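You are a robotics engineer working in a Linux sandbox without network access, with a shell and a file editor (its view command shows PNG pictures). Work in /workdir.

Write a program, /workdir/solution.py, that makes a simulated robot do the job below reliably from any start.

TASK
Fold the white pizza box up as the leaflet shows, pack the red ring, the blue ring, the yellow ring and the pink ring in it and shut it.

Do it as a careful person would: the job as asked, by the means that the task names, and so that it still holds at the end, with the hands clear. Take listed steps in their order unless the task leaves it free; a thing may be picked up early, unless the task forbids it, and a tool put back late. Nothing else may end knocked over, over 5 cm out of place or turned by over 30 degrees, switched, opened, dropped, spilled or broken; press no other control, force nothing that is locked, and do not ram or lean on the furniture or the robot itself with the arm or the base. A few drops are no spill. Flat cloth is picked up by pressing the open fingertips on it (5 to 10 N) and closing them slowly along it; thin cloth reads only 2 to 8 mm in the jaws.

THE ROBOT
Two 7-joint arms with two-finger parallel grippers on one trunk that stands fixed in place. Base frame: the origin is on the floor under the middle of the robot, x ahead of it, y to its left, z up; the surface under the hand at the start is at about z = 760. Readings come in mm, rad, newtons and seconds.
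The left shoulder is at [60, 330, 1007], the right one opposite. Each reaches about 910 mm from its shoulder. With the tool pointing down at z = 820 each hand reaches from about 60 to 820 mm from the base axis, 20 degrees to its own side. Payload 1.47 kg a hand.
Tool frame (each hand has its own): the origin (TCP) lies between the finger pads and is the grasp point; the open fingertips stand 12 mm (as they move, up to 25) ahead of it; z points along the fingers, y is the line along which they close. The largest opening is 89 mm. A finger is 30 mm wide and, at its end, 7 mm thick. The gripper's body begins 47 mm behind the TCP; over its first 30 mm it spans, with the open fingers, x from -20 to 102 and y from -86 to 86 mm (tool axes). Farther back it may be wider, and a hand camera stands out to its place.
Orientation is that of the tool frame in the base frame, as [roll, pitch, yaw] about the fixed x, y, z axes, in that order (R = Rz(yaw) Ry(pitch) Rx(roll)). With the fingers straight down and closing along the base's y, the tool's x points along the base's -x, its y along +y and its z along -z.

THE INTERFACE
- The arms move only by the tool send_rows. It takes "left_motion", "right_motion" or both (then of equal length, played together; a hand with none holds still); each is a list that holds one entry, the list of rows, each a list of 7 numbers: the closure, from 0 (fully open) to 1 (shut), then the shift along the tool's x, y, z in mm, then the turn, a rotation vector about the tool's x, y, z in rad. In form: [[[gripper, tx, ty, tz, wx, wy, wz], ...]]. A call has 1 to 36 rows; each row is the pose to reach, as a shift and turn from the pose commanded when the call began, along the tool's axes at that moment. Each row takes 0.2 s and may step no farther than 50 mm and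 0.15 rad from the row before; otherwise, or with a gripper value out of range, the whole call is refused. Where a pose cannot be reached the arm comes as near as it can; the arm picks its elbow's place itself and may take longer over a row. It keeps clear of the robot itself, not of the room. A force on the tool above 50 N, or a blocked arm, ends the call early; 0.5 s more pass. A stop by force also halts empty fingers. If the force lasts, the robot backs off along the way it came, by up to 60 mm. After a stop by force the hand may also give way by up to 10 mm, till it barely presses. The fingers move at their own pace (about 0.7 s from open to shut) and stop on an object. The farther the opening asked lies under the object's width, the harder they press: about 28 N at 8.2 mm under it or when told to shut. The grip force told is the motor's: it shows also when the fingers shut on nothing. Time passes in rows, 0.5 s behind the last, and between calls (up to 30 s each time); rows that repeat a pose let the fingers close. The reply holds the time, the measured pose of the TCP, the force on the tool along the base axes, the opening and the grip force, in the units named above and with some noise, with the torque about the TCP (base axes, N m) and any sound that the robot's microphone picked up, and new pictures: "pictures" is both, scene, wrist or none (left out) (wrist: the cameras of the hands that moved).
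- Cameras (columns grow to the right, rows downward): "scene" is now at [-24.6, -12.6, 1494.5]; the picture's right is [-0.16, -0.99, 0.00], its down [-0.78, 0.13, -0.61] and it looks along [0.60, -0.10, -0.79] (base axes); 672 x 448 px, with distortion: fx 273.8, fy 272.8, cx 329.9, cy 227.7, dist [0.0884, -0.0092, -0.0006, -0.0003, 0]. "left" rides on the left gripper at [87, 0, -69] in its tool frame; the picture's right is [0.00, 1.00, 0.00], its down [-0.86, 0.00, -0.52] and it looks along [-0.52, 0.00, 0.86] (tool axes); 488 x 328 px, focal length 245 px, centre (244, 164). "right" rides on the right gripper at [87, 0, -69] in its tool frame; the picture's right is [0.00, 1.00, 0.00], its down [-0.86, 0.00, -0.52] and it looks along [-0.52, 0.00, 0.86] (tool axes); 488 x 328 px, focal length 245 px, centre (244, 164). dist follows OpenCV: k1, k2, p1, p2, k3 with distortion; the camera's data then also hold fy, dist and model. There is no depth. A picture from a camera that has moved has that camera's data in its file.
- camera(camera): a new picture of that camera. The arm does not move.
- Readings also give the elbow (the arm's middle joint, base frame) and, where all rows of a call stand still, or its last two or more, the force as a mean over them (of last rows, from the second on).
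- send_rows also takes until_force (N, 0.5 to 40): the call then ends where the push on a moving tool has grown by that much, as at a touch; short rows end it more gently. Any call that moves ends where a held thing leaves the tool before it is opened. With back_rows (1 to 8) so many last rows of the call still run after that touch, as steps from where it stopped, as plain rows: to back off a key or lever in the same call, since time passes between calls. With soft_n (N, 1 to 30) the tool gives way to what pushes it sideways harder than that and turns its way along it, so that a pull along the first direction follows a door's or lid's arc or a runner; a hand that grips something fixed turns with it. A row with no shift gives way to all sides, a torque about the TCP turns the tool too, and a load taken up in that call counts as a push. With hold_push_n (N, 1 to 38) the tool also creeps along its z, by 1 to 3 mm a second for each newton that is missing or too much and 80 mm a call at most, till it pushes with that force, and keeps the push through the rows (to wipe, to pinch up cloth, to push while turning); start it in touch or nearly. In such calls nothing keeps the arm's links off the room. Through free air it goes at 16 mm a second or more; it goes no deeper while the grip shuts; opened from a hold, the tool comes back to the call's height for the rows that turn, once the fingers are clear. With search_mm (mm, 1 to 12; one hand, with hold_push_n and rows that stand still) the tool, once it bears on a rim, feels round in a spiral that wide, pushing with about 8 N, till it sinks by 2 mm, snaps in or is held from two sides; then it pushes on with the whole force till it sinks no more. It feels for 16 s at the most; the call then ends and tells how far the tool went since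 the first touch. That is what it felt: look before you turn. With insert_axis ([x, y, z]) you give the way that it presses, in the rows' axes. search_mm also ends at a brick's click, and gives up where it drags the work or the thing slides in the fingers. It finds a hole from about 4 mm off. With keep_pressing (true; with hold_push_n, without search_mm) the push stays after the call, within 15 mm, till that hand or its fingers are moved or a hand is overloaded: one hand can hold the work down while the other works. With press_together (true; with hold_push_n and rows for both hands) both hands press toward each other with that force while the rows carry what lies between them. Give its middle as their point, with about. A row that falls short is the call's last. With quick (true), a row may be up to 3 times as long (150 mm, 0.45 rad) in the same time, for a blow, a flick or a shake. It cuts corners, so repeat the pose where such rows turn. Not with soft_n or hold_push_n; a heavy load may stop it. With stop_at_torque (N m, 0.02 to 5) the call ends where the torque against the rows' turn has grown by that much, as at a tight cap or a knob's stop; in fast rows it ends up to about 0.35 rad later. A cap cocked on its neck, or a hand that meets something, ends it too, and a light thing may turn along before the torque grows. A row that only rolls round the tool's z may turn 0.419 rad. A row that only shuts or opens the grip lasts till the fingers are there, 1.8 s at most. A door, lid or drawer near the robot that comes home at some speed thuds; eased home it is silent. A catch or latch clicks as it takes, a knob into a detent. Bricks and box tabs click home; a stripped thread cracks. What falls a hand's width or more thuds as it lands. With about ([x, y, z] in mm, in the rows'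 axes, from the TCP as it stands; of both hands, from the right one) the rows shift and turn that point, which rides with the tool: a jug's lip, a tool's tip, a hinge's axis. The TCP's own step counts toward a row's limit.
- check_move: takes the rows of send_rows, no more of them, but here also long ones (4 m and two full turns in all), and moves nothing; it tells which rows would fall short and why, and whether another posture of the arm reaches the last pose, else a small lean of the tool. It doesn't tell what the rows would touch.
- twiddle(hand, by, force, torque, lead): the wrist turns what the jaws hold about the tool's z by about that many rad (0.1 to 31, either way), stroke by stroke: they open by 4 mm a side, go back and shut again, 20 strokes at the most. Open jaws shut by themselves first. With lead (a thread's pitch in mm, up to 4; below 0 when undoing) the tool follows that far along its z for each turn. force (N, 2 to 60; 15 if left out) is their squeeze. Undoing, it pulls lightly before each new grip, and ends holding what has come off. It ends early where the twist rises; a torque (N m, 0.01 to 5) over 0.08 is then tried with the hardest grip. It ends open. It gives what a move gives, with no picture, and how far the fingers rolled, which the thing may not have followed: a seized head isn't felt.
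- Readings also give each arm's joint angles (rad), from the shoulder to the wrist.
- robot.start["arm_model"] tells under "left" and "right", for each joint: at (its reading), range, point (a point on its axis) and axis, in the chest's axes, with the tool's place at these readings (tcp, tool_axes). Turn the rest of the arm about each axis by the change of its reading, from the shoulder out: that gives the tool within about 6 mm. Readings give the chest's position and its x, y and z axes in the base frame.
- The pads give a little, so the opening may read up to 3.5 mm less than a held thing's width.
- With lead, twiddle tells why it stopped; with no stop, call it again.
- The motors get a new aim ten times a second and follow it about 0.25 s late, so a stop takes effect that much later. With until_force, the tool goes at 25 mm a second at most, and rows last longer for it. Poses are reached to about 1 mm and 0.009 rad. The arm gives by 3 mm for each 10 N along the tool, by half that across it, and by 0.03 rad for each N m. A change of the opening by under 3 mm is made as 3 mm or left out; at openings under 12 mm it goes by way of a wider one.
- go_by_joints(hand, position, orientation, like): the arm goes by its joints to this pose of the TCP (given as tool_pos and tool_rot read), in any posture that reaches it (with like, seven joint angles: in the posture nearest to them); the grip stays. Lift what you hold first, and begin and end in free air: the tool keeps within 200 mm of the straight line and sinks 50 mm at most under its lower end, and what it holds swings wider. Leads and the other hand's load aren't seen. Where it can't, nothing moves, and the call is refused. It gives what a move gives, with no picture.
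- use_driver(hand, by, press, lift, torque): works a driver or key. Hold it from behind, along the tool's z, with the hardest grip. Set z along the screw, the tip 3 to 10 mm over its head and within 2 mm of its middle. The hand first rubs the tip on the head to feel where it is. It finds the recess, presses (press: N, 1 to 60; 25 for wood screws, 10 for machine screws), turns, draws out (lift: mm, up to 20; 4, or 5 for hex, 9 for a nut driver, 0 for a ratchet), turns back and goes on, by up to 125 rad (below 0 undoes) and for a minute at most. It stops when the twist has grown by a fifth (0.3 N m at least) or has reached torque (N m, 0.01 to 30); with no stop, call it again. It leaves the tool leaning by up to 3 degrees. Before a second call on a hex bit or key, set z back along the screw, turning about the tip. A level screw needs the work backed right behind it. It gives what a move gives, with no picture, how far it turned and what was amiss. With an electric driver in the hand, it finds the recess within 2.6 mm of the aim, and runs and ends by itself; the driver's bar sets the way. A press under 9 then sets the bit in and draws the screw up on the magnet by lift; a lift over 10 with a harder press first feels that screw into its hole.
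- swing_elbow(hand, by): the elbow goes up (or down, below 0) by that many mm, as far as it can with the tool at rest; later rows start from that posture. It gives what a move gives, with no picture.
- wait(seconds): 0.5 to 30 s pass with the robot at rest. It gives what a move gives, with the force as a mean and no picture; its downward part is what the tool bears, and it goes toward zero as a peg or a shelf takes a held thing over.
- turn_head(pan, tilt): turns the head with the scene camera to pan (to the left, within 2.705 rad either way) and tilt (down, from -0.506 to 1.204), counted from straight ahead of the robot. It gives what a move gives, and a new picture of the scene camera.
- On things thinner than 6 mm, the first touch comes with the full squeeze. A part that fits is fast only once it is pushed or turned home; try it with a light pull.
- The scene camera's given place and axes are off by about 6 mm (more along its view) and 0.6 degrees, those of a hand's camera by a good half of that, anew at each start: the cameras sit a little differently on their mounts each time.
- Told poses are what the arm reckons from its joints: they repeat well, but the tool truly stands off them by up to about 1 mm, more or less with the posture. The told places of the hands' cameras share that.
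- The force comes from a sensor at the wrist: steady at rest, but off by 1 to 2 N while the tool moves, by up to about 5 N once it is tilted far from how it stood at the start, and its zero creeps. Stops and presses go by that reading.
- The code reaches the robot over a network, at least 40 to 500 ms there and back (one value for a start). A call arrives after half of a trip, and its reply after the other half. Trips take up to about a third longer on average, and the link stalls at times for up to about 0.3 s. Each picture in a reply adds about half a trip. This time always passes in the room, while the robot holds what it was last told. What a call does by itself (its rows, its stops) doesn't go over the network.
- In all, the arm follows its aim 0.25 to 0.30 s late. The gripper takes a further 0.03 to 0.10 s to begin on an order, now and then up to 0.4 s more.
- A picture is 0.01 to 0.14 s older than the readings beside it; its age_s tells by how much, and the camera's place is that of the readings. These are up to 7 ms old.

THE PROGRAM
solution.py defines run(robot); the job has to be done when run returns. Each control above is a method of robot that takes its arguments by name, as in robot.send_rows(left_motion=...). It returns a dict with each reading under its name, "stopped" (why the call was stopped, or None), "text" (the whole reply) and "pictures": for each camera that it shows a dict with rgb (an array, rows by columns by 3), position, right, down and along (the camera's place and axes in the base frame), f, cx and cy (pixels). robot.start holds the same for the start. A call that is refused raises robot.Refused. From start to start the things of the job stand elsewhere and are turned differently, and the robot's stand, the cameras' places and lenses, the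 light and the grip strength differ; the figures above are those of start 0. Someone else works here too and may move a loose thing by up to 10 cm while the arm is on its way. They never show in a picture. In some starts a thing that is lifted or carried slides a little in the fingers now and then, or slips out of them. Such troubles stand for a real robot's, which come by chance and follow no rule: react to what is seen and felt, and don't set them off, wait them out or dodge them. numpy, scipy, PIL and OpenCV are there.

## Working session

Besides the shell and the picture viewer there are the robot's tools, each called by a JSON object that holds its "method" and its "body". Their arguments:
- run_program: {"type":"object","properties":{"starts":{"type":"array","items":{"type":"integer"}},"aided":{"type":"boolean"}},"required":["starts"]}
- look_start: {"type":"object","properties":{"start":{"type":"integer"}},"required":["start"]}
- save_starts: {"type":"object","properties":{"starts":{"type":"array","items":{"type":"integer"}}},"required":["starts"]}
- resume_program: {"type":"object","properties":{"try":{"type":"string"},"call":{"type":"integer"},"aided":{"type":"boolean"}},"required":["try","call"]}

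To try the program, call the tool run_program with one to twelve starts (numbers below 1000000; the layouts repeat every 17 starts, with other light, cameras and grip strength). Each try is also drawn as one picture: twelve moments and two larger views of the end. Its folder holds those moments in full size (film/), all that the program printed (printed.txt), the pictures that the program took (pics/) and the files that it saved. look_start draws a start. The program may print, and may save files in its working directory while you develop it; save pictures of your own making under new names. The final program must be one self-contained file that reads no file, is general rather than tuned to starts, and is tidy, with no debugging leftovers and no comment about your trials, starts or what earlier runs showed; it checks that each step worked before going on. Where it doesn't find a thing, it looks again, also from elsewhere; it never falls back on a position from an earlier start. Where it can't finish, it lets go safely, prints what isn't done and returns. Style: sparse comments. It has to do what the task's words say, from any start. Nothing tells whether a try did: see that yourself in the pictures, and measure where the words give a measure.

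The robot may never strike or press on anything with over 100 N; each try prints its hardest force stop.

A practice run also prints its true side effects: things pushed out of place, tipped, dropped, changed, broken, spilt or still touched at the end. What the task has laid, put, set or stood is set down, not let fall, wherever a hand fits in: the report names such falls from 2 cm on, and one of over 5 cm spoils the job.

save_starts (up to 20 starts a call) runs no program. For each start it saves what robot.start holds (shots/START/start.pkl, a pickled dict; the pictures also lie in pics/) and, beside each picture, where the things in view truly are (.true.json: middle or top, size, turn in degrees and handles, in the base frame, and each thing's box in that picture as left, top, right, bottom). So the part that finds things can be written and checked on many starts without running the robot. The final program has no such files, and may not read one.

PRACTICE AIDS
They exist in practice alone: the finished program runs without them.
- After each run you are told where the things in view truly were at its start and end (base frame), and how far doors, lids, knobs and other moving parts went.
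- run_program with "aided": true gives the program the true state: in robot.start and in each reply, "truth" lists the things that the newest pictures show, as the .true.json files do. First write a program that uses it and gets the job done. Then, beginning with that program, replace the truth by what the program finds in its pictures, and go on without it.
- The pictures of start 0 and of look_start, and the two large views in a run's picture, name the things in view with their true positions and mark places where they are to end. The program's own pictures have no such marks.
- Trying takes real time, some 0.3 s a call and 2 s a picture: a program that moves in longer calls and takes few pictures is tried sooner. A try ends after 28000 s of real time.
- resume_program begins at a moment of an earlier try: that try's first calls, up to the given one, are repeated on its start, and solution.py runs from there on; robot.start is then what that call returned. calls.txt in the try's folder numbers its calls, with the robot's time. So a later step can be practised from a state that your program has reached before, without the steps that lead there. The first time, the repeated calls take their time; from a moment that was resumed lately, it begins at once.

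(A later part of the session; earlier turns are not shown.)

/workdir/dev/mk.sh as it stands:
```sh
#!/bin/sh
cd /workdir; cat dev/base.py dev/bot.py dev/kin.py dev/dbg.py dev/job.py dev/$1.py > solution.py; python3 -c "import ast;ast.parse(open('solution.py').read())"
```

```bash
cd /workdir && wc -l src/*
```

```text
   75 src/dbg.py
    6 src/mk.sh
   89 src/p1.py
  191 src/p2.py
  173 src/p3.py
  549 src/p4.py
   36 src/x1.py
 1119 total
```

```bash
cd /workdir && cat src/p1.py src/p2.py
```

```text
"""Folds the pizza box, packs the four rings in it and shuts it.

Lengths are in mm and angles in degrees, unless they go to the robot. The box frame has its origin
on the table under the middle of the box's floor, u away from the robot, v toward the lid and w up.
"""
import re

import cv2
import numpy as np
from scipy import ndimage
from scipy.optimize import least_squares
from scipy.spatial.transform import Rotation as Rot

TABLE = 760.
CARD = 2.6
UP = np.array([0, 0, 1.])


class Trouble(Exception):
    """A step did not go as it should."""


def unit(v):
    return np.asarray(v, float) / np.linalg.norm(v)


def turn(axis, angle):
    return Rot.from_euler(axis, angle, degrees=True).as_matrix()


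def sin_cos(angle):
    return np.sin(np.radians(angle)), np.cos(np.radians(angle))


def azimuth(v):
    return np.degrees(np.arctan2(v[1], v[0]))


def steps(start, end, step):
    return np.linspace(start, end, int(np.ceil(abs(end - start) / step)) + 1)[1:]


# ---- The box ----

def blank_panels():
    """name: (parent, point on its crease, way from the crease, outline on the flat blank, its second side the rim)."""
    def mirrored(*half):
        return [*half, *[(-u, v) for u, v in half[::-1]]]
    inner = mirrored((73, -132), (70.5, -177.5), (58, -177.5), (58, -180.4), (25, -180.4), (25, -177.5))
    panels = {
        'floor': (None, None, None, mirrored((76.5, -76.5), (76.5, 76.5))),
        'front wall': ('floor', (0, -76.5), (0, -1), mirrored((76.5, -76.5), (76.5, -124.5))),
        'ridge': ('front wall', (0, -124.5), (0, -1), mirrored((74, -124.5), (74, -132))),
        'inner wall': ('ridge', (0, -132), (0, -1), inner),
        'back wall': ('floor', (0, 76.5), (0, 1), mirrored((76.5, 76.5), (76.5, 124))),
        'lid': ('back wall', (0, 124), (0, 1), mirrored((72.5, 124), (72.5, 266))),
        'tuck': ('lid', (0, 267), (0, 1), mirrored((66.6, 266), (55, 304.8)))}
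    wall = [(76.5, -73.3), (124, -73.3), (124, 73.3), (76.5, 73.3)]
    wing = [(72.5, 258.6), (111.4, 244), (111.4, 174), (104.3, 158.5), (95, 144), (83, 133), (72.5, 131)]
    for su, side in ((-1, 'near'), (1, 'far')):
        panels[f'{side} wall'] = ('floor', (su * 76.5, 0), (su, 0), [(su * u, v) for u, v in wall])
        panels[f'{side} wing'] = ('lid', (su * 71, 0), (su, 0), [(su * u, v) for u, v in wing])
        for sv, end, tip in ((-1, 'front', 133.4), (1, 'back', 127.4)):
            ear = [(79.5, 73.3), (122, 73.3), (122, tip - 21), (112, tip), (79.5, tip)]
            panels[f'{side} {end} ear'] = (f'{side} wall', (0, sv * 73.3), (0, sv), [(su * u, sv * v) for u, v in ear])
    return panels


PANELS = blank_panels()


def fold(name, points, angles):
    """Takes points of a flat panel (u, v, height over the card's middle) to the box frame, creased by `angles`."""
    P = np.array(points, float)
    while PANELS[name][0]:
        parent, at, out, _ = PANELS[name]
        crease = Rot.from_rotvec(np.cross([*out, 0], UP) * np.radians(angles.get(name, 0)))
        P, name = crease.apply(P - [*at, 0]) + [*at, 0], parent
    return P + UP * CARD / 2


def to_base(P, box):
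    """`box` is the box frame's x, y and yaw."""
    return np.asarray(P, float) @ turn('z', box[2]).T + [box[0], box[1], TABLE]


def to_box(P, box):
    return (np.asarray(P, float) - [box[0], box[1], TABLE]) @ turn('z', box[2])


# ---- Seeing ----

RING_TINTS = {'red': (3, 11, 0.42, 1), 'blue': (215, 22, 0.25, 1), 'yellow': (49, 12, 0.4, 1), 'pink': (-6, 20, 0.12, 0.4)}
RING_TOPS = (TABLE + 28, TABLE + 17)


def project(pic, P):
    q = (np.asarray(P, float) - pic['position']) @ np.array([pic['right'], pic['down'], pic['along']]).T
    x, y = (q[..., i] / np.maximum(q[..., 2], 1) for i in (0, 1))
    if pic.get('dist') is not None:
        k1, k2, p1, p2, k3 = pic['dist']
        r2 = np.minimum(x * x + y * y, 4)
        s = 1 + r2 * (k1 + r2 * (k2 + r2 * k3))
        x, y = x * s + 2 * p1 * x * y + p2 * (r2 + 2 * x * x), y * s + p1 * (r2 + 2 * y * y) + 2 * p2 * x * y
    return np.stack([pic['cx'] + pic['f'] * x, pic['cy'] + pic.get('fy', pic['f']) * y], -1)


def sample(image, pixels):
    return ndimage.map_coordinates(image, [pixels[..., 1], pixels[..., 0]], order=1, cval=np.nan)


def remounted(pic, error):
    """The picture with its camera moved by `error`: mm along, then degrees about, the camera's own axes."""
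    A = np.array([pic['right'], pic['down'], pic['along']], float)
    B = Rot.from_rotvec(error[3:], degrees=True).as_matrix().T @ A
    return {**pic, 'position': pic['position'] + error[:3] @ A, 'right': B[0], 'down': B[1], 'along': B[2]}


class View:
    """One picture. The card is told from the cloth by its being less green, which shadows don't change."""

    def __init__(self, camera, pic, blockers=()):
        self.camera, self.pic, self.blockers = camera, pic, blockers
        self.rgb = cv2.GaussianBlur(np.asarray(pic['rgb'], np.float32), (0, 0), 0.8)
        light = self.rgb.mean(2)
        self.pale = (self.rgb[..., 2] + 1) ** 3 / (self.rgb[..., 0] + 1) ** 2
        self.green = (self.rgb[..., 1] - self.rgb[..., 0]) / (self.rgb[..., 1] + self.rgb[..., 0] + 40)
        dark = (light < 0.3 * np.percentile(light, 75)).astype(np.uint8)
        fingers = cv2.dilate(cv2.morphologyEx(dark, cv2.MORPH_OPEN, np.ones((7, 7))), np.ones((7, 7))) > 0
        self.green[fingers] = self.pale[fingers] = np.nan

    def unhidden(self, P):
        eye = np.asarray(self.pic['position'])
        d = P - eye
        free = d @ self.pic['along'] > 30
        for centre, radius in self.blockers:
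            t = np.clip(d @ (centre - eye) / np.sum(d * d, 1), 0, 1)
            free &= np.linalg.norm(eye + t[:, None] * d - centre, axis=1) > radius
        return free

    def outline(self, box, angles, panels):
        """Box-frame points of these panels on the box's silhouette, and the way out of it on the table."""
        eye = to_box(self.pic['position'], box)
        shadow = np.zeros((1600, 1600), np.uint8)

        def cast(P):
            return eye[:2] + (P[:, :2] - eye[:2]) * (eye[2] / np.maximum(eye[2] - P[:, 2], 15))[:, None]

        def inside(q):
            return shadow[tuple(np.clip(np.round(q + 800).astype(int), 0, 1599).T[::-1])] > 0

        for name, (*_, corners) in PANELS.items():
            for w in (-CARD / 2, CARD / 2):
                polygon = cast(fold(name, [(*c, w) for c in corners], angles))
                cv2.fillPoly(shadow, [np.round(polygon + 800).astype(np.int32)], 1)
        points, ways = [np.zeros((0, 3))], [np.zeros((0, 3))]
        for name in panels:
            corners = np.array(PANELS[name][3])
            for a, b in zip(corners, np.roll(corners, -1, 0)):
                n = int(np.linalg.norm(b - a) / 6)
                if n < 2:
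                    continue
                flat = a + (b - a) * ((np.arange(n) + 0.5) / n)[:, None]
                low, high = (fold(name, np.c_[flat, np.full(n, w)], angles) for w in (-CARD / 2, CARD / 2))
                q = cast(low)
                if np.linalg.norm(q[-1] - q[0]) < 3 * n:
                    continue
                normal = unit((q[-1] - q[0])[::-1] * [1, -1])
                for out in (normal, -normal):
                    P = high if (cast(high) - q)[0] @ out > 0 else low
                    edge = ~inside(cast(P) + 2.5 * out) & ~inside(cast(P) + 7 * out) & inside(cast(P) - 4 * out)
                    points.append(P[edge])
                    ways.append(np.tile([*out, 0], (edge.sum(), 1)))
        return np.vstack(points), np.vstack(ways)

    def search(self, box, angles, panels, span, swing):
        """The best place for the box on a coarse grid around `box`."""
        P, out = (x[::2] for x in self.outline(box, angles, panels))
        grid = np.arange(-span, span + 1, 4.)
        shifts = np.array([(x, y, 0) for x in grid for y in grid])[:, None]
        best = 0, box
        for yaw in box[2] + np.arange(-swing, swing + 0.1, 1.5):
            inner, outer = (sample(self.green, project(self.pic, to_base(P + k * out, [*box[:2], yaw]) + shifts))
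                            for k in (-4, 4))
            score = np.nansum(np.clip(outer - inner, -0.02, 0.025) * (inner > -0.06), 1)
            if score.max() > best[0]:
                best = score.max(), np.array([*(box[:2] + shifts[score.argmax(), 0, :2]), yaw])
        return best[1]

    def match(self, pic, box, angles, panels, reach):
        """Outline points, their normals in the picture, the edges found along those, and how many were in sight."""
        P, out = self.outline(box, angles, panels)
        at = project(pic, to_base(P, box))
        along = project(pic, to_base(P + np.cross(out, UP), box)) - at
        along /= np.linalg.norm(along, axis=1)[:, None]
        normal = along[:, ::-1] * [1, -1]
        normal *= np.sign(np.sum(normal * (project(pic, to_base(P + out, box)) - at), 1))[:, None]
        s = np.arange(-reach - 2, reach + 2.1, 0.5)
        line = at[:, None] + s[:, None] * normal[:, None]
        profile = np.mean([sample(self.green, line + k * along[:, None]) for k in (-1.5, 0, 1.5)], 0)
        seen = ~np.isnan(profile).any(1) & self.unhidden(to_base(P, box))
        step = np.nan_to_num(profile[:, 6:] - profile[:, :-6])
        k = step[:, 1:-1].argmax(1) + 1
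        a, b, c = (step[np.arange(len(k)), k + i] for i in (-1, 0, 1))
        found = seen & (b > 0.008) & (b >= a) & (b >= c)
        offset = s[k + 3] + 0.25 * (a - c) / np.minimum(a - 2 * b + c, -1e-9)
        return P[found], normal[found], (at + offset[:, None] * normal)[found], seen.sum()

    def dark_line(self, a, b):
        """How much darker and browner the picture is along the line from `a` to `b` than on either side of it."""
        P = np.linspace(a, b, 30)
        at = project(self.pic, P)
        across = unit((at[-1] - at[0])[::-1] * [1, -1])
        profile = sample(self.pale, at[self.unhidden(P)] + np.arange(-5, 6)[:, None, None] * across)
        dips = np.clip(1 - profile[4:7] / np.minimum(profile[:3], profile[8:]), -0.1, 0.8)
        return (np.nansum(dips, 1) * [0.9, 1, 0.9] / np.maximum(np.isfinite(dips).sum(1), 10)).max()

    def crease(self, box, angles, name, flaps):
        """The angle of a crease, from the brown cut rims of the flaps that it lifts; 0 if they don't show."""
        def score(angle):
            rims = (fold(f, [(*c, 0) for c in PANELS[f][3][1:3]], {**angles, name: angle}) for f in flaps)
            return np.mean([self.dark_line(*to_base(rim, box)) for rim in rims])
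        best, angle = max((score(a), a) for a in range(-15, 106))
        INFO['line'] = best  #D
        return angle if best > 0.15 else 0

    def lid_is_shut(self, box):
        """Only a lid that is right down leaves the dark slit between itself and the ridge in sight."""
        def paleness(v, w):
            line = to_base(np.linspace([-20, v, w], [55, v, w], 40), box)
            return np.median(np.nan_to_num(sample(self.pale, project(self.pic, line))))
        slit = min(paleness(v, 47) for v in range(-70, -61))
        INFO['slit'] = slit, paleness(-55, 46), paleness(-73.5, 50)  #D
        return slit < 0.55 * min(paleness(-55, 46), paleness(-73.5, 50))

    def ring(self, colour, around, span):
        """The middle of the ring's top face, within `span` of `around`; None if it isn't seen."""
        hue, width, least, most = RING_TINTS[colour]
        h, s, v = cv2.split(cv2.cvtColor(self.rgb, cv2.COLOR_RGB2HSV))
        tone = (np.abs((h - hue + 180) % 360 - 180) < width) * (s > least) * (s < most) * v / np.percentile(v, 75)
        r = np.hypot(*np.mgrid[-19:20, -19:20]) * 1.5
        face, hole, ground = (r > 15) & (r < 19.5), r < 8, (r > 23) & (r < 28)
        kernel = face / face.sum() - 0.5 * hole / hole.sum() - 0.5 * ground / ground.sum()
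        grid = np.stack(np.mgrid[-span - 30:span + 30:1.5, -span - 30:span + 30:1.5], -1) + around[:2]
        best = 0.3, None
        for top in RING_TOPS:
            P = np.dstack([grid, np.full(grid.shape[:2], top)])
            score = cv2.filter2D(np.nan_to_num(sample(tone, project(self.pic, P))), -1, kernel, borderType=cv2.BORDER_CONSTANT)
            if score.max() > best[0]:
                best = score.max(), P[np.unravel_index(score.argmax(), score.shape)]
        INFO['ring'] = best[0]  #D
        return best[1]


def fit(views, box, angles, panels, calibrate=False):
    """Fits the box's place to the views and, if asked, each camera's mounting error too.

    Returns the place, the errors by camera and whether every view bears the place out."""
    cameras = sorted({v.camera for v in views}) if calibrate else []
    x = np.r_[box, np.zeros(6 * len(cameras))]
    prior, spread = x.copy(), np.r_[6, 6, 3, np.tile([2.5] * 3 + [0.3] * 3, len(cameras))]

    def errors(x):
        return {c: x[3 + 6 * i:9 + 6 * i] for i, c in enumerate(cameras)}

    def picture(view, x):
        return remounted(view.pic, errors(x)[view.camera]) if calibrate else view.pic

    def misses(x):
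        return [np.sum((project(picture(v, x), to_base(P, x[:3])) - at) * n, 1) for v, (P, n, at, _) in zip(views, matches)]

    for reach in (9, 5, 3, 3):
        matches = [v.match(picture(v, x), x[:3], angles, panels, reach) for v in views]
        result = least_squares(lambda x: np.concatenate([*misses(x), (x - prior) / spread]), x, loss='soft_l1', f_scale=reach / 6)
        x = result.x
    sigma = np.sqrt(np.diag(np.linalg.inv(result.jac.T @ result.jac)))
    borne_out = all((np.abs(e) < 1.5).sum() >= max(20, 0.55 * m[3]) for e, m in zip(misses(x), matches))
    INFO.update(hits=[int((np.abs(e) < 1.5).sum()) for e in misses(x)], seen=[int(m[3]) for m in matches], sigma=sigma[:3], matches=matches)  #D
    return x[:3], errors(x), borne_out and sigma[:2].max() < 3
```

```bash
cd /workdir && cat src/p3.py src/dbg.py src/mk.sh src/x1.py
```

```text
# ---- The arms ----

SIDE = {'left': 1., 'right': -1.}
JOINT_POINTS = np.array([[0, 0, 0], [0, 0, 0], [0, 0, 293], [52.5, 0, 293], [-25, 0, 635.5], [-25, 0, 635.5], [-101, 0, 732.5]])
JOINT_LOW = np.array([-3.054, -2.024, -3.054, -0.052, -3.054, -1.658, -3.054])
JOINT_HIGH = np.array([3.054, 2.059, 3.054, 3.159, 3.054, 3.106, 3.054])
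TIP = np.array([0, 0, 24.8])


def shoulder(hand):
    return np.array([60, 330 * SIDE[hand], 1007])


def forward(hand, q):
    """The tool's place and axes at these joint angles, and each joint's point and axis."""
    R, t = np.eye(3), shoulder(hand)
    points, axes = [], []
    for i, point in enumerate(JOINT_POINTS):
        axis = np.array([0, 1, 0] if i % 2 else [0, 0, -SIDE[hand]])
        points.append(R @ point + t)
        axes.append(R @ axis)
        R = R @ cv2.Rodrigues(axis * float(q[i]))[0]
        t = points[-1] - R @ point
    return R @ [-101, 0, 882.3] + t, R * [-1, -1, 1], np.array(points), np.array(axes)


def inverse(hand, p, R, q):
    for _ in range(30):
        p_now, R_now, points, axes = forward(hand, q)
        error = np.r_[(p - p_now) / 300, Rot.from_matrix(R @ R_now.T).as_rotvec()]
        if np.abs(error).max() < 1e-4:
            return q
        J = np.vstack([np.cross(axes, p_now - points).T / 300, axes.T])
        dq = J.T @ np.linalg.solve(J @ J.T + 1e-3 * np.eye(6), error)
        q = np.clip(q + dq * min(1, 0.5 / np.abs(dq).max()), JOINT_LOW, JOINT_HIGH)
    return None


def postures(hand, p, R):
    """Joint angles for a pose, best first: off the limits, the elbow high and the right one clear of the wall."""
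    def cost(q):
        _, _, points, axes = forward(hand, q)
        margin = np.minimum(q - JOINT_LOW, JOINT_HIGH - q)
        outward = -points[3][1] + max(0, 70 * axes[3][1]) if hand == 'right' else 0
        return (10 * np.sum(np.maximum(0, 0.6 - margin) ** 2) + 0.3 * q[2] ** 2 + 0.1 * q[4] ** 2
                + (max(0, outward - 350) / 30) ** 2 + (max(0, 1100 - points[3][2]) / 50) ** 2)
    bearing = -SIDE[hand] * np.radians(azimuth(p - shoulder(hand)))
    found = [inverse(hand, p, R, np.array([bearing - swivel, 0.4, swivel, 1.5, 0, 1.2, roll]))
             for swivel in (-0.8, -0.4, 0, 0.4, 0.8) for roll in (-2, 0, 2)]
    return sorted((q for q in found if q is not None), key=cost)


def tool(phi, lean=0, toward=0):
    """Fingers down, the camera toward azimuth `phi`, the hand leaning toward azimuth `toward`."""
    return turn('z', toward) @ turn('y', lean) @ turn('z', phi - toward) @ np.diag([1., -1, -1])


def grip_for(opening):
    return 1 - opening / 88.7


def tip_reach(grip):
    return np.interp(grip, [0, .1, .2, .3, .4, .5, .6, .7, .9, 1], [12.8, 16, 18.8, 21, 22.5, 23.9, 24.7, 25.5, 25.5, 24.8])


def pad(R, grip, side):
    """Tool-frame place of the tip of the pad on the finger that lies toward `side`."""
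    return np.array([0, np.sign(R[:, 1] @ side) * 44.35 * (1 - grip), tip_reach(grip)])


class Arms:
    """Turns poses (place, axes, grip) in the base frame into rows, and keeps what was last commanded."""

    def __init__(self, robot):
        self.robot, self.last, self.clicks = robot, dict(robot.start), 0
        self.aim = {h: (self.place(h), self.axes(h), float(np.clip(grip_for(self.opening(h)), 0, 1))) for h in SIDE}

    def call(self, name, **args):
        reply = getattr(self.robot, name)(**args)
        self.last.update(reply)
        self.clicks += sum(line.count('click') for line in reply['text'].splitlines() if line.startswith('heard'))
        return reply

    def place(self, hand):
        return np.array(self.last[hand + '_tool_pos'], float)

    def axes(self, hand):
        return Rot.from_euler('xyz', self.last[hand + '_tool_rot']).as_matrix()

    def force(self, hand):
        return np.array(self.last[hand + '_contact_force'], float)

    def opening(self, hand):
        return self.last[hand + '_opening']

    def bulk(self, hand):
        """Spheres that cover the arm from the fingers to the elbow."""
        p, R = self.place(hand), self.axes(hand)
        points = forward(hand, self.last[hand + '_joint angles'])[2]
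        spheres = [(p + R @ at, r) for at, r in (([0, 0, 0], 30), ([0, 0, -55], 55), ([70, 0, -85], 55), ([0, 0, -120], 60))]
        return spheres + [(c, 70) for a, b in ((6, 5), (5, 3)) for c in np.linspace(points[a], points[b], 6)]

    def sync(self, hand):
        self.aim[hand] = self.place(hand), self.axes(hand), self.aim[hand][2]

    def astray(self, hand):
        return np.linalg.norm(self.place(hand) - self.aim[hand][0]) > 2.5 + np.linalg.norm(self.force(hand))

    def track(self, hand, poses, mm=40, rad=0.14):
        """One pose for each row on the way through `poses`, whose parts may be None to stay as they are."""
        rows, now = [], self.aim[hand]
        for pose in poses:
            p, R, grip = (old if new is None else new for old, new in zip(now, pose))
            w = Rot.from_matrix(now[1].T @ R).as_rotvec()
            n = max(1, int(np.ceil(max(np.linalg.norm(p - now[0]) / mm, np.linalg.norm(w) / rad))))
            rows += [(now[0] + (p - now[0]) * t, now[1] @ Rot.from_rotvec(w * t).as_matrix(), grip) for t in np.arange(1, n + 1) / n]
            now = p, R, grip
        return rows

    def play(self, tracks, carrying=False, **options):
        """Plays the hands' tracks together. Returns whether a touch, if one was asked for, ended them."""
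        n = max(map(len, tracks.values()))
        tracks = {h: t + t[-1:] * (n - len(t)) for h, t in tracks.items()}
        motion = {}
        for h, track in tracks.items():
            p0, R0, _ = self.aim[h]
            rows = np.array([[g, *R0.T @ (p - p0), *Rot.from_matrix(R0.T @ R).as_rotvec()] for p, R, g in track[:36]])
            motion[h] = rows[np.maximum.accumulate(np.linalg.norm(rows[:, 4:], axis=1)) < 2.8]
        done = min(map(len, motion.values()))
        reply = self.call('send_rows', **{h + '_motion': [rows[:done].tolist()] for h, rows in motion.items()}, **options)
        self.aim.update({h: track[done - 1] for h, track in tracks.items()})
        if reply['stopped']:
            for h in tracks:
                self.sync(h)
            # Card that leaves the fingers ends a call too; only a carried ring must not.
            row = re.search(r'stopped in row (\d+).*left the tool', reply['text'])
            if row and not carrying:
                rest = {h: t[min(max(1, int(row[1]) - 1), n - 1):] for h, t in tracks.items()}
                return self.play({h: self.track(h, t, 49, 0.149) for h, t in rest.items()}, **options)
            if row or 'until_force' not in options:
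                raise Trouble(f'the arm was stopped: {reply["stopped"]}')
            return True
        for h in tracks:
            if 'hold_push_n' not in options and self.astray(h):
                self.call('wait', seconds=0.5)
                if self.astray(h):
                    log('ASTRAY', h, self.place(h) - self.aim[h][0], self.force(h))  #D
                    self.sync(h)
        if done < n:
            return self.play({h: self.track(h, t[done:], 49, 0.149) for h, t in tracks.items()}, carrying, **options)
        return False

    def move(self, hand, poses, mm=40, **options):
        return self.play({hand: self.track(hand, poses, mm)}, **options)

    def move_both(self, left, right):
        self.play({'left': self.track('left', left), 'right': self.track('right', right)})

    def jump(self, hand, pose):
        """Goes by the joints into a good posture for the pose, or by rows if that is refused."""
        p, R, _ = pose
        for q in postures(hand, p, R)[:3]:
            try:
                self.call('go_by_joints', hand=hand, position=p.tolist(), like=q.tolist(),
                          orientation=Rot.from_matrix(R).as_euler('xyz').tolist())
            except self.robot.Refused:
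                log('REFUSED', hand)  #D
                continue
            self.sync(hand)
            break
        self.move(hand, [pose])


# ======== development only ========
import pickle, traceback
INFO = {}; NCALL = [0]; SEEN = {}; TRUTH = {}
LOG = open('log.txt', 'w')
np.set_printoptions(suppress=True, linewidth=200)
def _r(x):
    if isinstance(x, dict): return {k: _r(v) for k, v in x.items()}
    return np.round(x, 1).tolist() if isinstance(x, (np.ndarray, float)) else x
def log(*a): print(*[_r(x) for x in a], file=LOG, flush=True)
NAMES = {'left side': 'near wall', 'right side': 'far wall', 'wall top': 'ridge', 'lid flap': 'tuck', 'left lid wing': 'near wing', 'right lid wing': 'far wing', '': 'box'}
def truth(r):
    T = {}
    for t in r.get('truth') or []:
        n = t['name'].replace('white pizza box', '').strip()
        T[NAMES.get(n, n.replace('left', 'near').replace('right', 'far'))] = t
    return T
PIV = {'front wall': (0, -76.4), 'back wall': (0, 76.6), 'near wall': (-76.5, 0), 'far wall': (76.5, 0)}
def true_box(T, box):
    pts = [(PIV[k], T[k]['pivot'][:2]) for k in PIV if k in T] + ([((0, 0), T['box']['centre'][:2])] if 'box' in T else [])
    ax = [np.degrees(np.arctan(T[k]['axis'][1] / T[k]['axis'][0])) for k in ('front wall', 'back wall', 'lid', 'ridge', 'inner wall', 'tuck') if k in T]
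    if not pts or not ax: return None
    return least_squares(lambda q: np.concatenate([*[to_base([*a, 0], q)[:2] - b for a, b in pts], [(q[2] - ax[0]) * 2]]), box).x
def changes(T):
    s = ''
    for n, t in sorted(T.items()):
        if 'now' in t and abs(t['now'] - SEEN.get(n, 0)) > 1.5: s += f"{n}={t['now']:.0f} "; SEEN[n] = t['now']
    return s
_call = Arms.call
def call(self, name, **args):
    r = _call(self, name, **args); NCALL[0] += 1
    n = [l for l in r['text'].split('\n') if l and not l.startswith(('t:', 'left_', 'right_', 'chest', 'head', 'left joints', 'right joints', 'stops so')) and 'as much as was asked' not in l]
    n = [x for x in n if 'left the tool' not in x or args.get('left_motion') is None and self.aim['right'][2] == grip_for(31)]
    if n and name != 'camera': log('   note', NCALL[0], [x[:110] for x in n])
    if 'right_elbow' in r:
        if r['right_elbow'][1] < -368: log('   ELBOW', NCALL[0], r['right_elbow'][1])
        pickle.dump((NCALL[0], name, {k: v for k, v in r.items() if k.startswith(('left_', 'right_'))}), open('arms.pkl', 'ab'))
    return r
Arms.call = call
_view = Job.view
def view(self, camera, reply=None):
    reply = reply or self.arms.call('camera', camera=camera)
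    v = _view(self, camera, reply); v.T = truth(reply); TRUTH.update(v.T); self.dbg_view = v
    who = [f.name for f in traceback.extract_stack()[:-1] if f.name not in ('view', 'locate', 'run', 'look')]
    pickle.dump(dict(tag=SEEN.pop('tag', who[-1]), cam=camera, pic=v.pic, blockers=v.blockers, T=v.T, all=dict(TRUTH), box=self.box.copy(), angles=dict(self.angles), anchors=list(self.anchors), call=NCALL[0]), open('snaps.pkl', 'ab'))
    return v
Job.view = view
def peek(job, tag, cam='scene'):
    if not job.robot.start.get('truth'): return
    SEEN['tag'] = tag
    v = job.view(cam); t = true_box(v.T, job.box)
    log('  ', tag, changes(v.T), None if t is None else t - job.box, {k[0]: to_box(x['centre'], job.box).round().tolist() for k, x in v.T.items() if k.endswith('ring')} if tag == 'end' else '')
_locate = Job.locate
def locate(self, hand):
    if CHEAT:
        v = self.view(hand)
        box, _, sure = fit([v], self.box, self.angles, self.anchors)
    else:
        v = _locate(self, hand); box, sure = self.box, True
    t = true_box(v.T, box)
    log('  loc', hand[0], sure, INFO['hits'][0], INFO['seen'][0], INFO['sigma'], 'err', None if t is None else box - t, 'at', box, changes(v.T))
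    self.box = box if t is None or not CHEAT or (sure and np.abs(box - t).max() < 2.5) else t
    return v
Job.locate = locate
def seen_box(job):
    r = job.arms.call('camera', camera='scene'); job.box = true_box(truth(r), job.box); changes(truth(r)); TRUTH.update(truth(r))
def pressing(job, hand, slant=0.5):
    job.pressing[hand] = unit(slant * unit((shoulder(hand) - job.arms.aim[hand][0]) * [1, 1, 0]) - UP)
    job.arms.aim[hand] = (*job.arms.aim[hand][:2], 1)
FINE = False
def st(self, tag, cam='scene'):
    T = truth(self.arms.call('camera', camera=cam)) if FINE else {}
    log(tag, self.where('right'), self.force('right'), self.arms.opening('right'), self.arms.last['right_grasp_force'], [T.get(n, {}).get('now') for n in (*FRONT, *WALLS)] if T else '')
def resume(job, todo): return todo
CHEAT = False
#!/bin/sh
# mk.sh [extra.py] -> dev build;  mk.sh final -> tidy build
cd /workdir
if [ "$1" = final ]; then cat src/p1.py src/p2.py src/p3.py src/p4.py | grep -v '#D$' > solution.py
else cat src/p1.py src/p2.py src/p3.py src/p4.py src/dbg.py ${1:+src/$1} > solution.py; fi
python3 -c "import ast;ast.parse(open('solution.py').read())"
def trial(self, tag, push=7, step=3.5, lean=3.5, u=0, length=101, grip=0.2, sink=2, phi=0, top=7):
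    arms, out, hand, hinge = self.arms, np.array([0, -1., 0]), 'right', (u, -76.5)
    R = tool(phi, lean, azimuth(out)); point = pad(R, grip, out)
    def at(r, w): return self.pose(np.array([*hinge, w]) + out * r, R, grip, point)
    arms.move(hand, [at(length + 6, 12), at(length + 6, 4)])
    self.touch(hand, at(length + 6, -8))
    table = self.where(hand, point)[2]; depth = push / 1.4 + 0.5
    def arc(a):
        s, c = sin_cos(a)
        return at((length - depth) * c + 1.3 * s, table - sink + (length - 0.3 * depth) * s)
    res = []
    for k in range(2):
        arms.move(hand, [at(length + 4, table - 0.5), arc(0)], 3)
        f0, p0 = self.force(hand), self.where(hand, point)
        arms.move(hand, [arc(0)] * 2 + [arc(a) for a in steps(0, top, step)])
        T = truth(arms.call('camera', camera='scene'))
        res.append((p0[1:].round(1).tolist(), f0.round(1).tolist(), round(self.force(hand)[1], 1), round(self.where(hand, point)[2], 1), [T.get(n, {}).get('now') for n in FRONT]))
        arms.move(hand, [at(length + 6, 12), at(length + 6, table + 1)], 6)
    log(tag, round(table, 1), *res)
    arms.move(hand, [at(length + 6, 12)])
def tests(self):
    self.arms.move('right', [self.pose([0, -150, 70], tool(0), 0.2)])
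    trial(self, 'base')
    trial(self, 'slow', step=0.7)
    trial(self, 'P10', push=10)
    trial(self, 'P4', push=4)
    trial(self, 'lean7', lean=7)
    trial(self, 'sink0', sink=0.5)
    trial(self, 'sink5', sink=5)
    trial(self, 'tab', u=41, length=104)
    trial(self, 'g.5', grip=0.5, lean=5.5)
    trial(self, 'P10 lean7 slow', push=10, lean=7, step=1)
def resume(job, todo):
    seen_box(job); pressing(job, 'left')
    job.clear_hands = lambda: None
    return [('tests', lambda: tests(job))]
```

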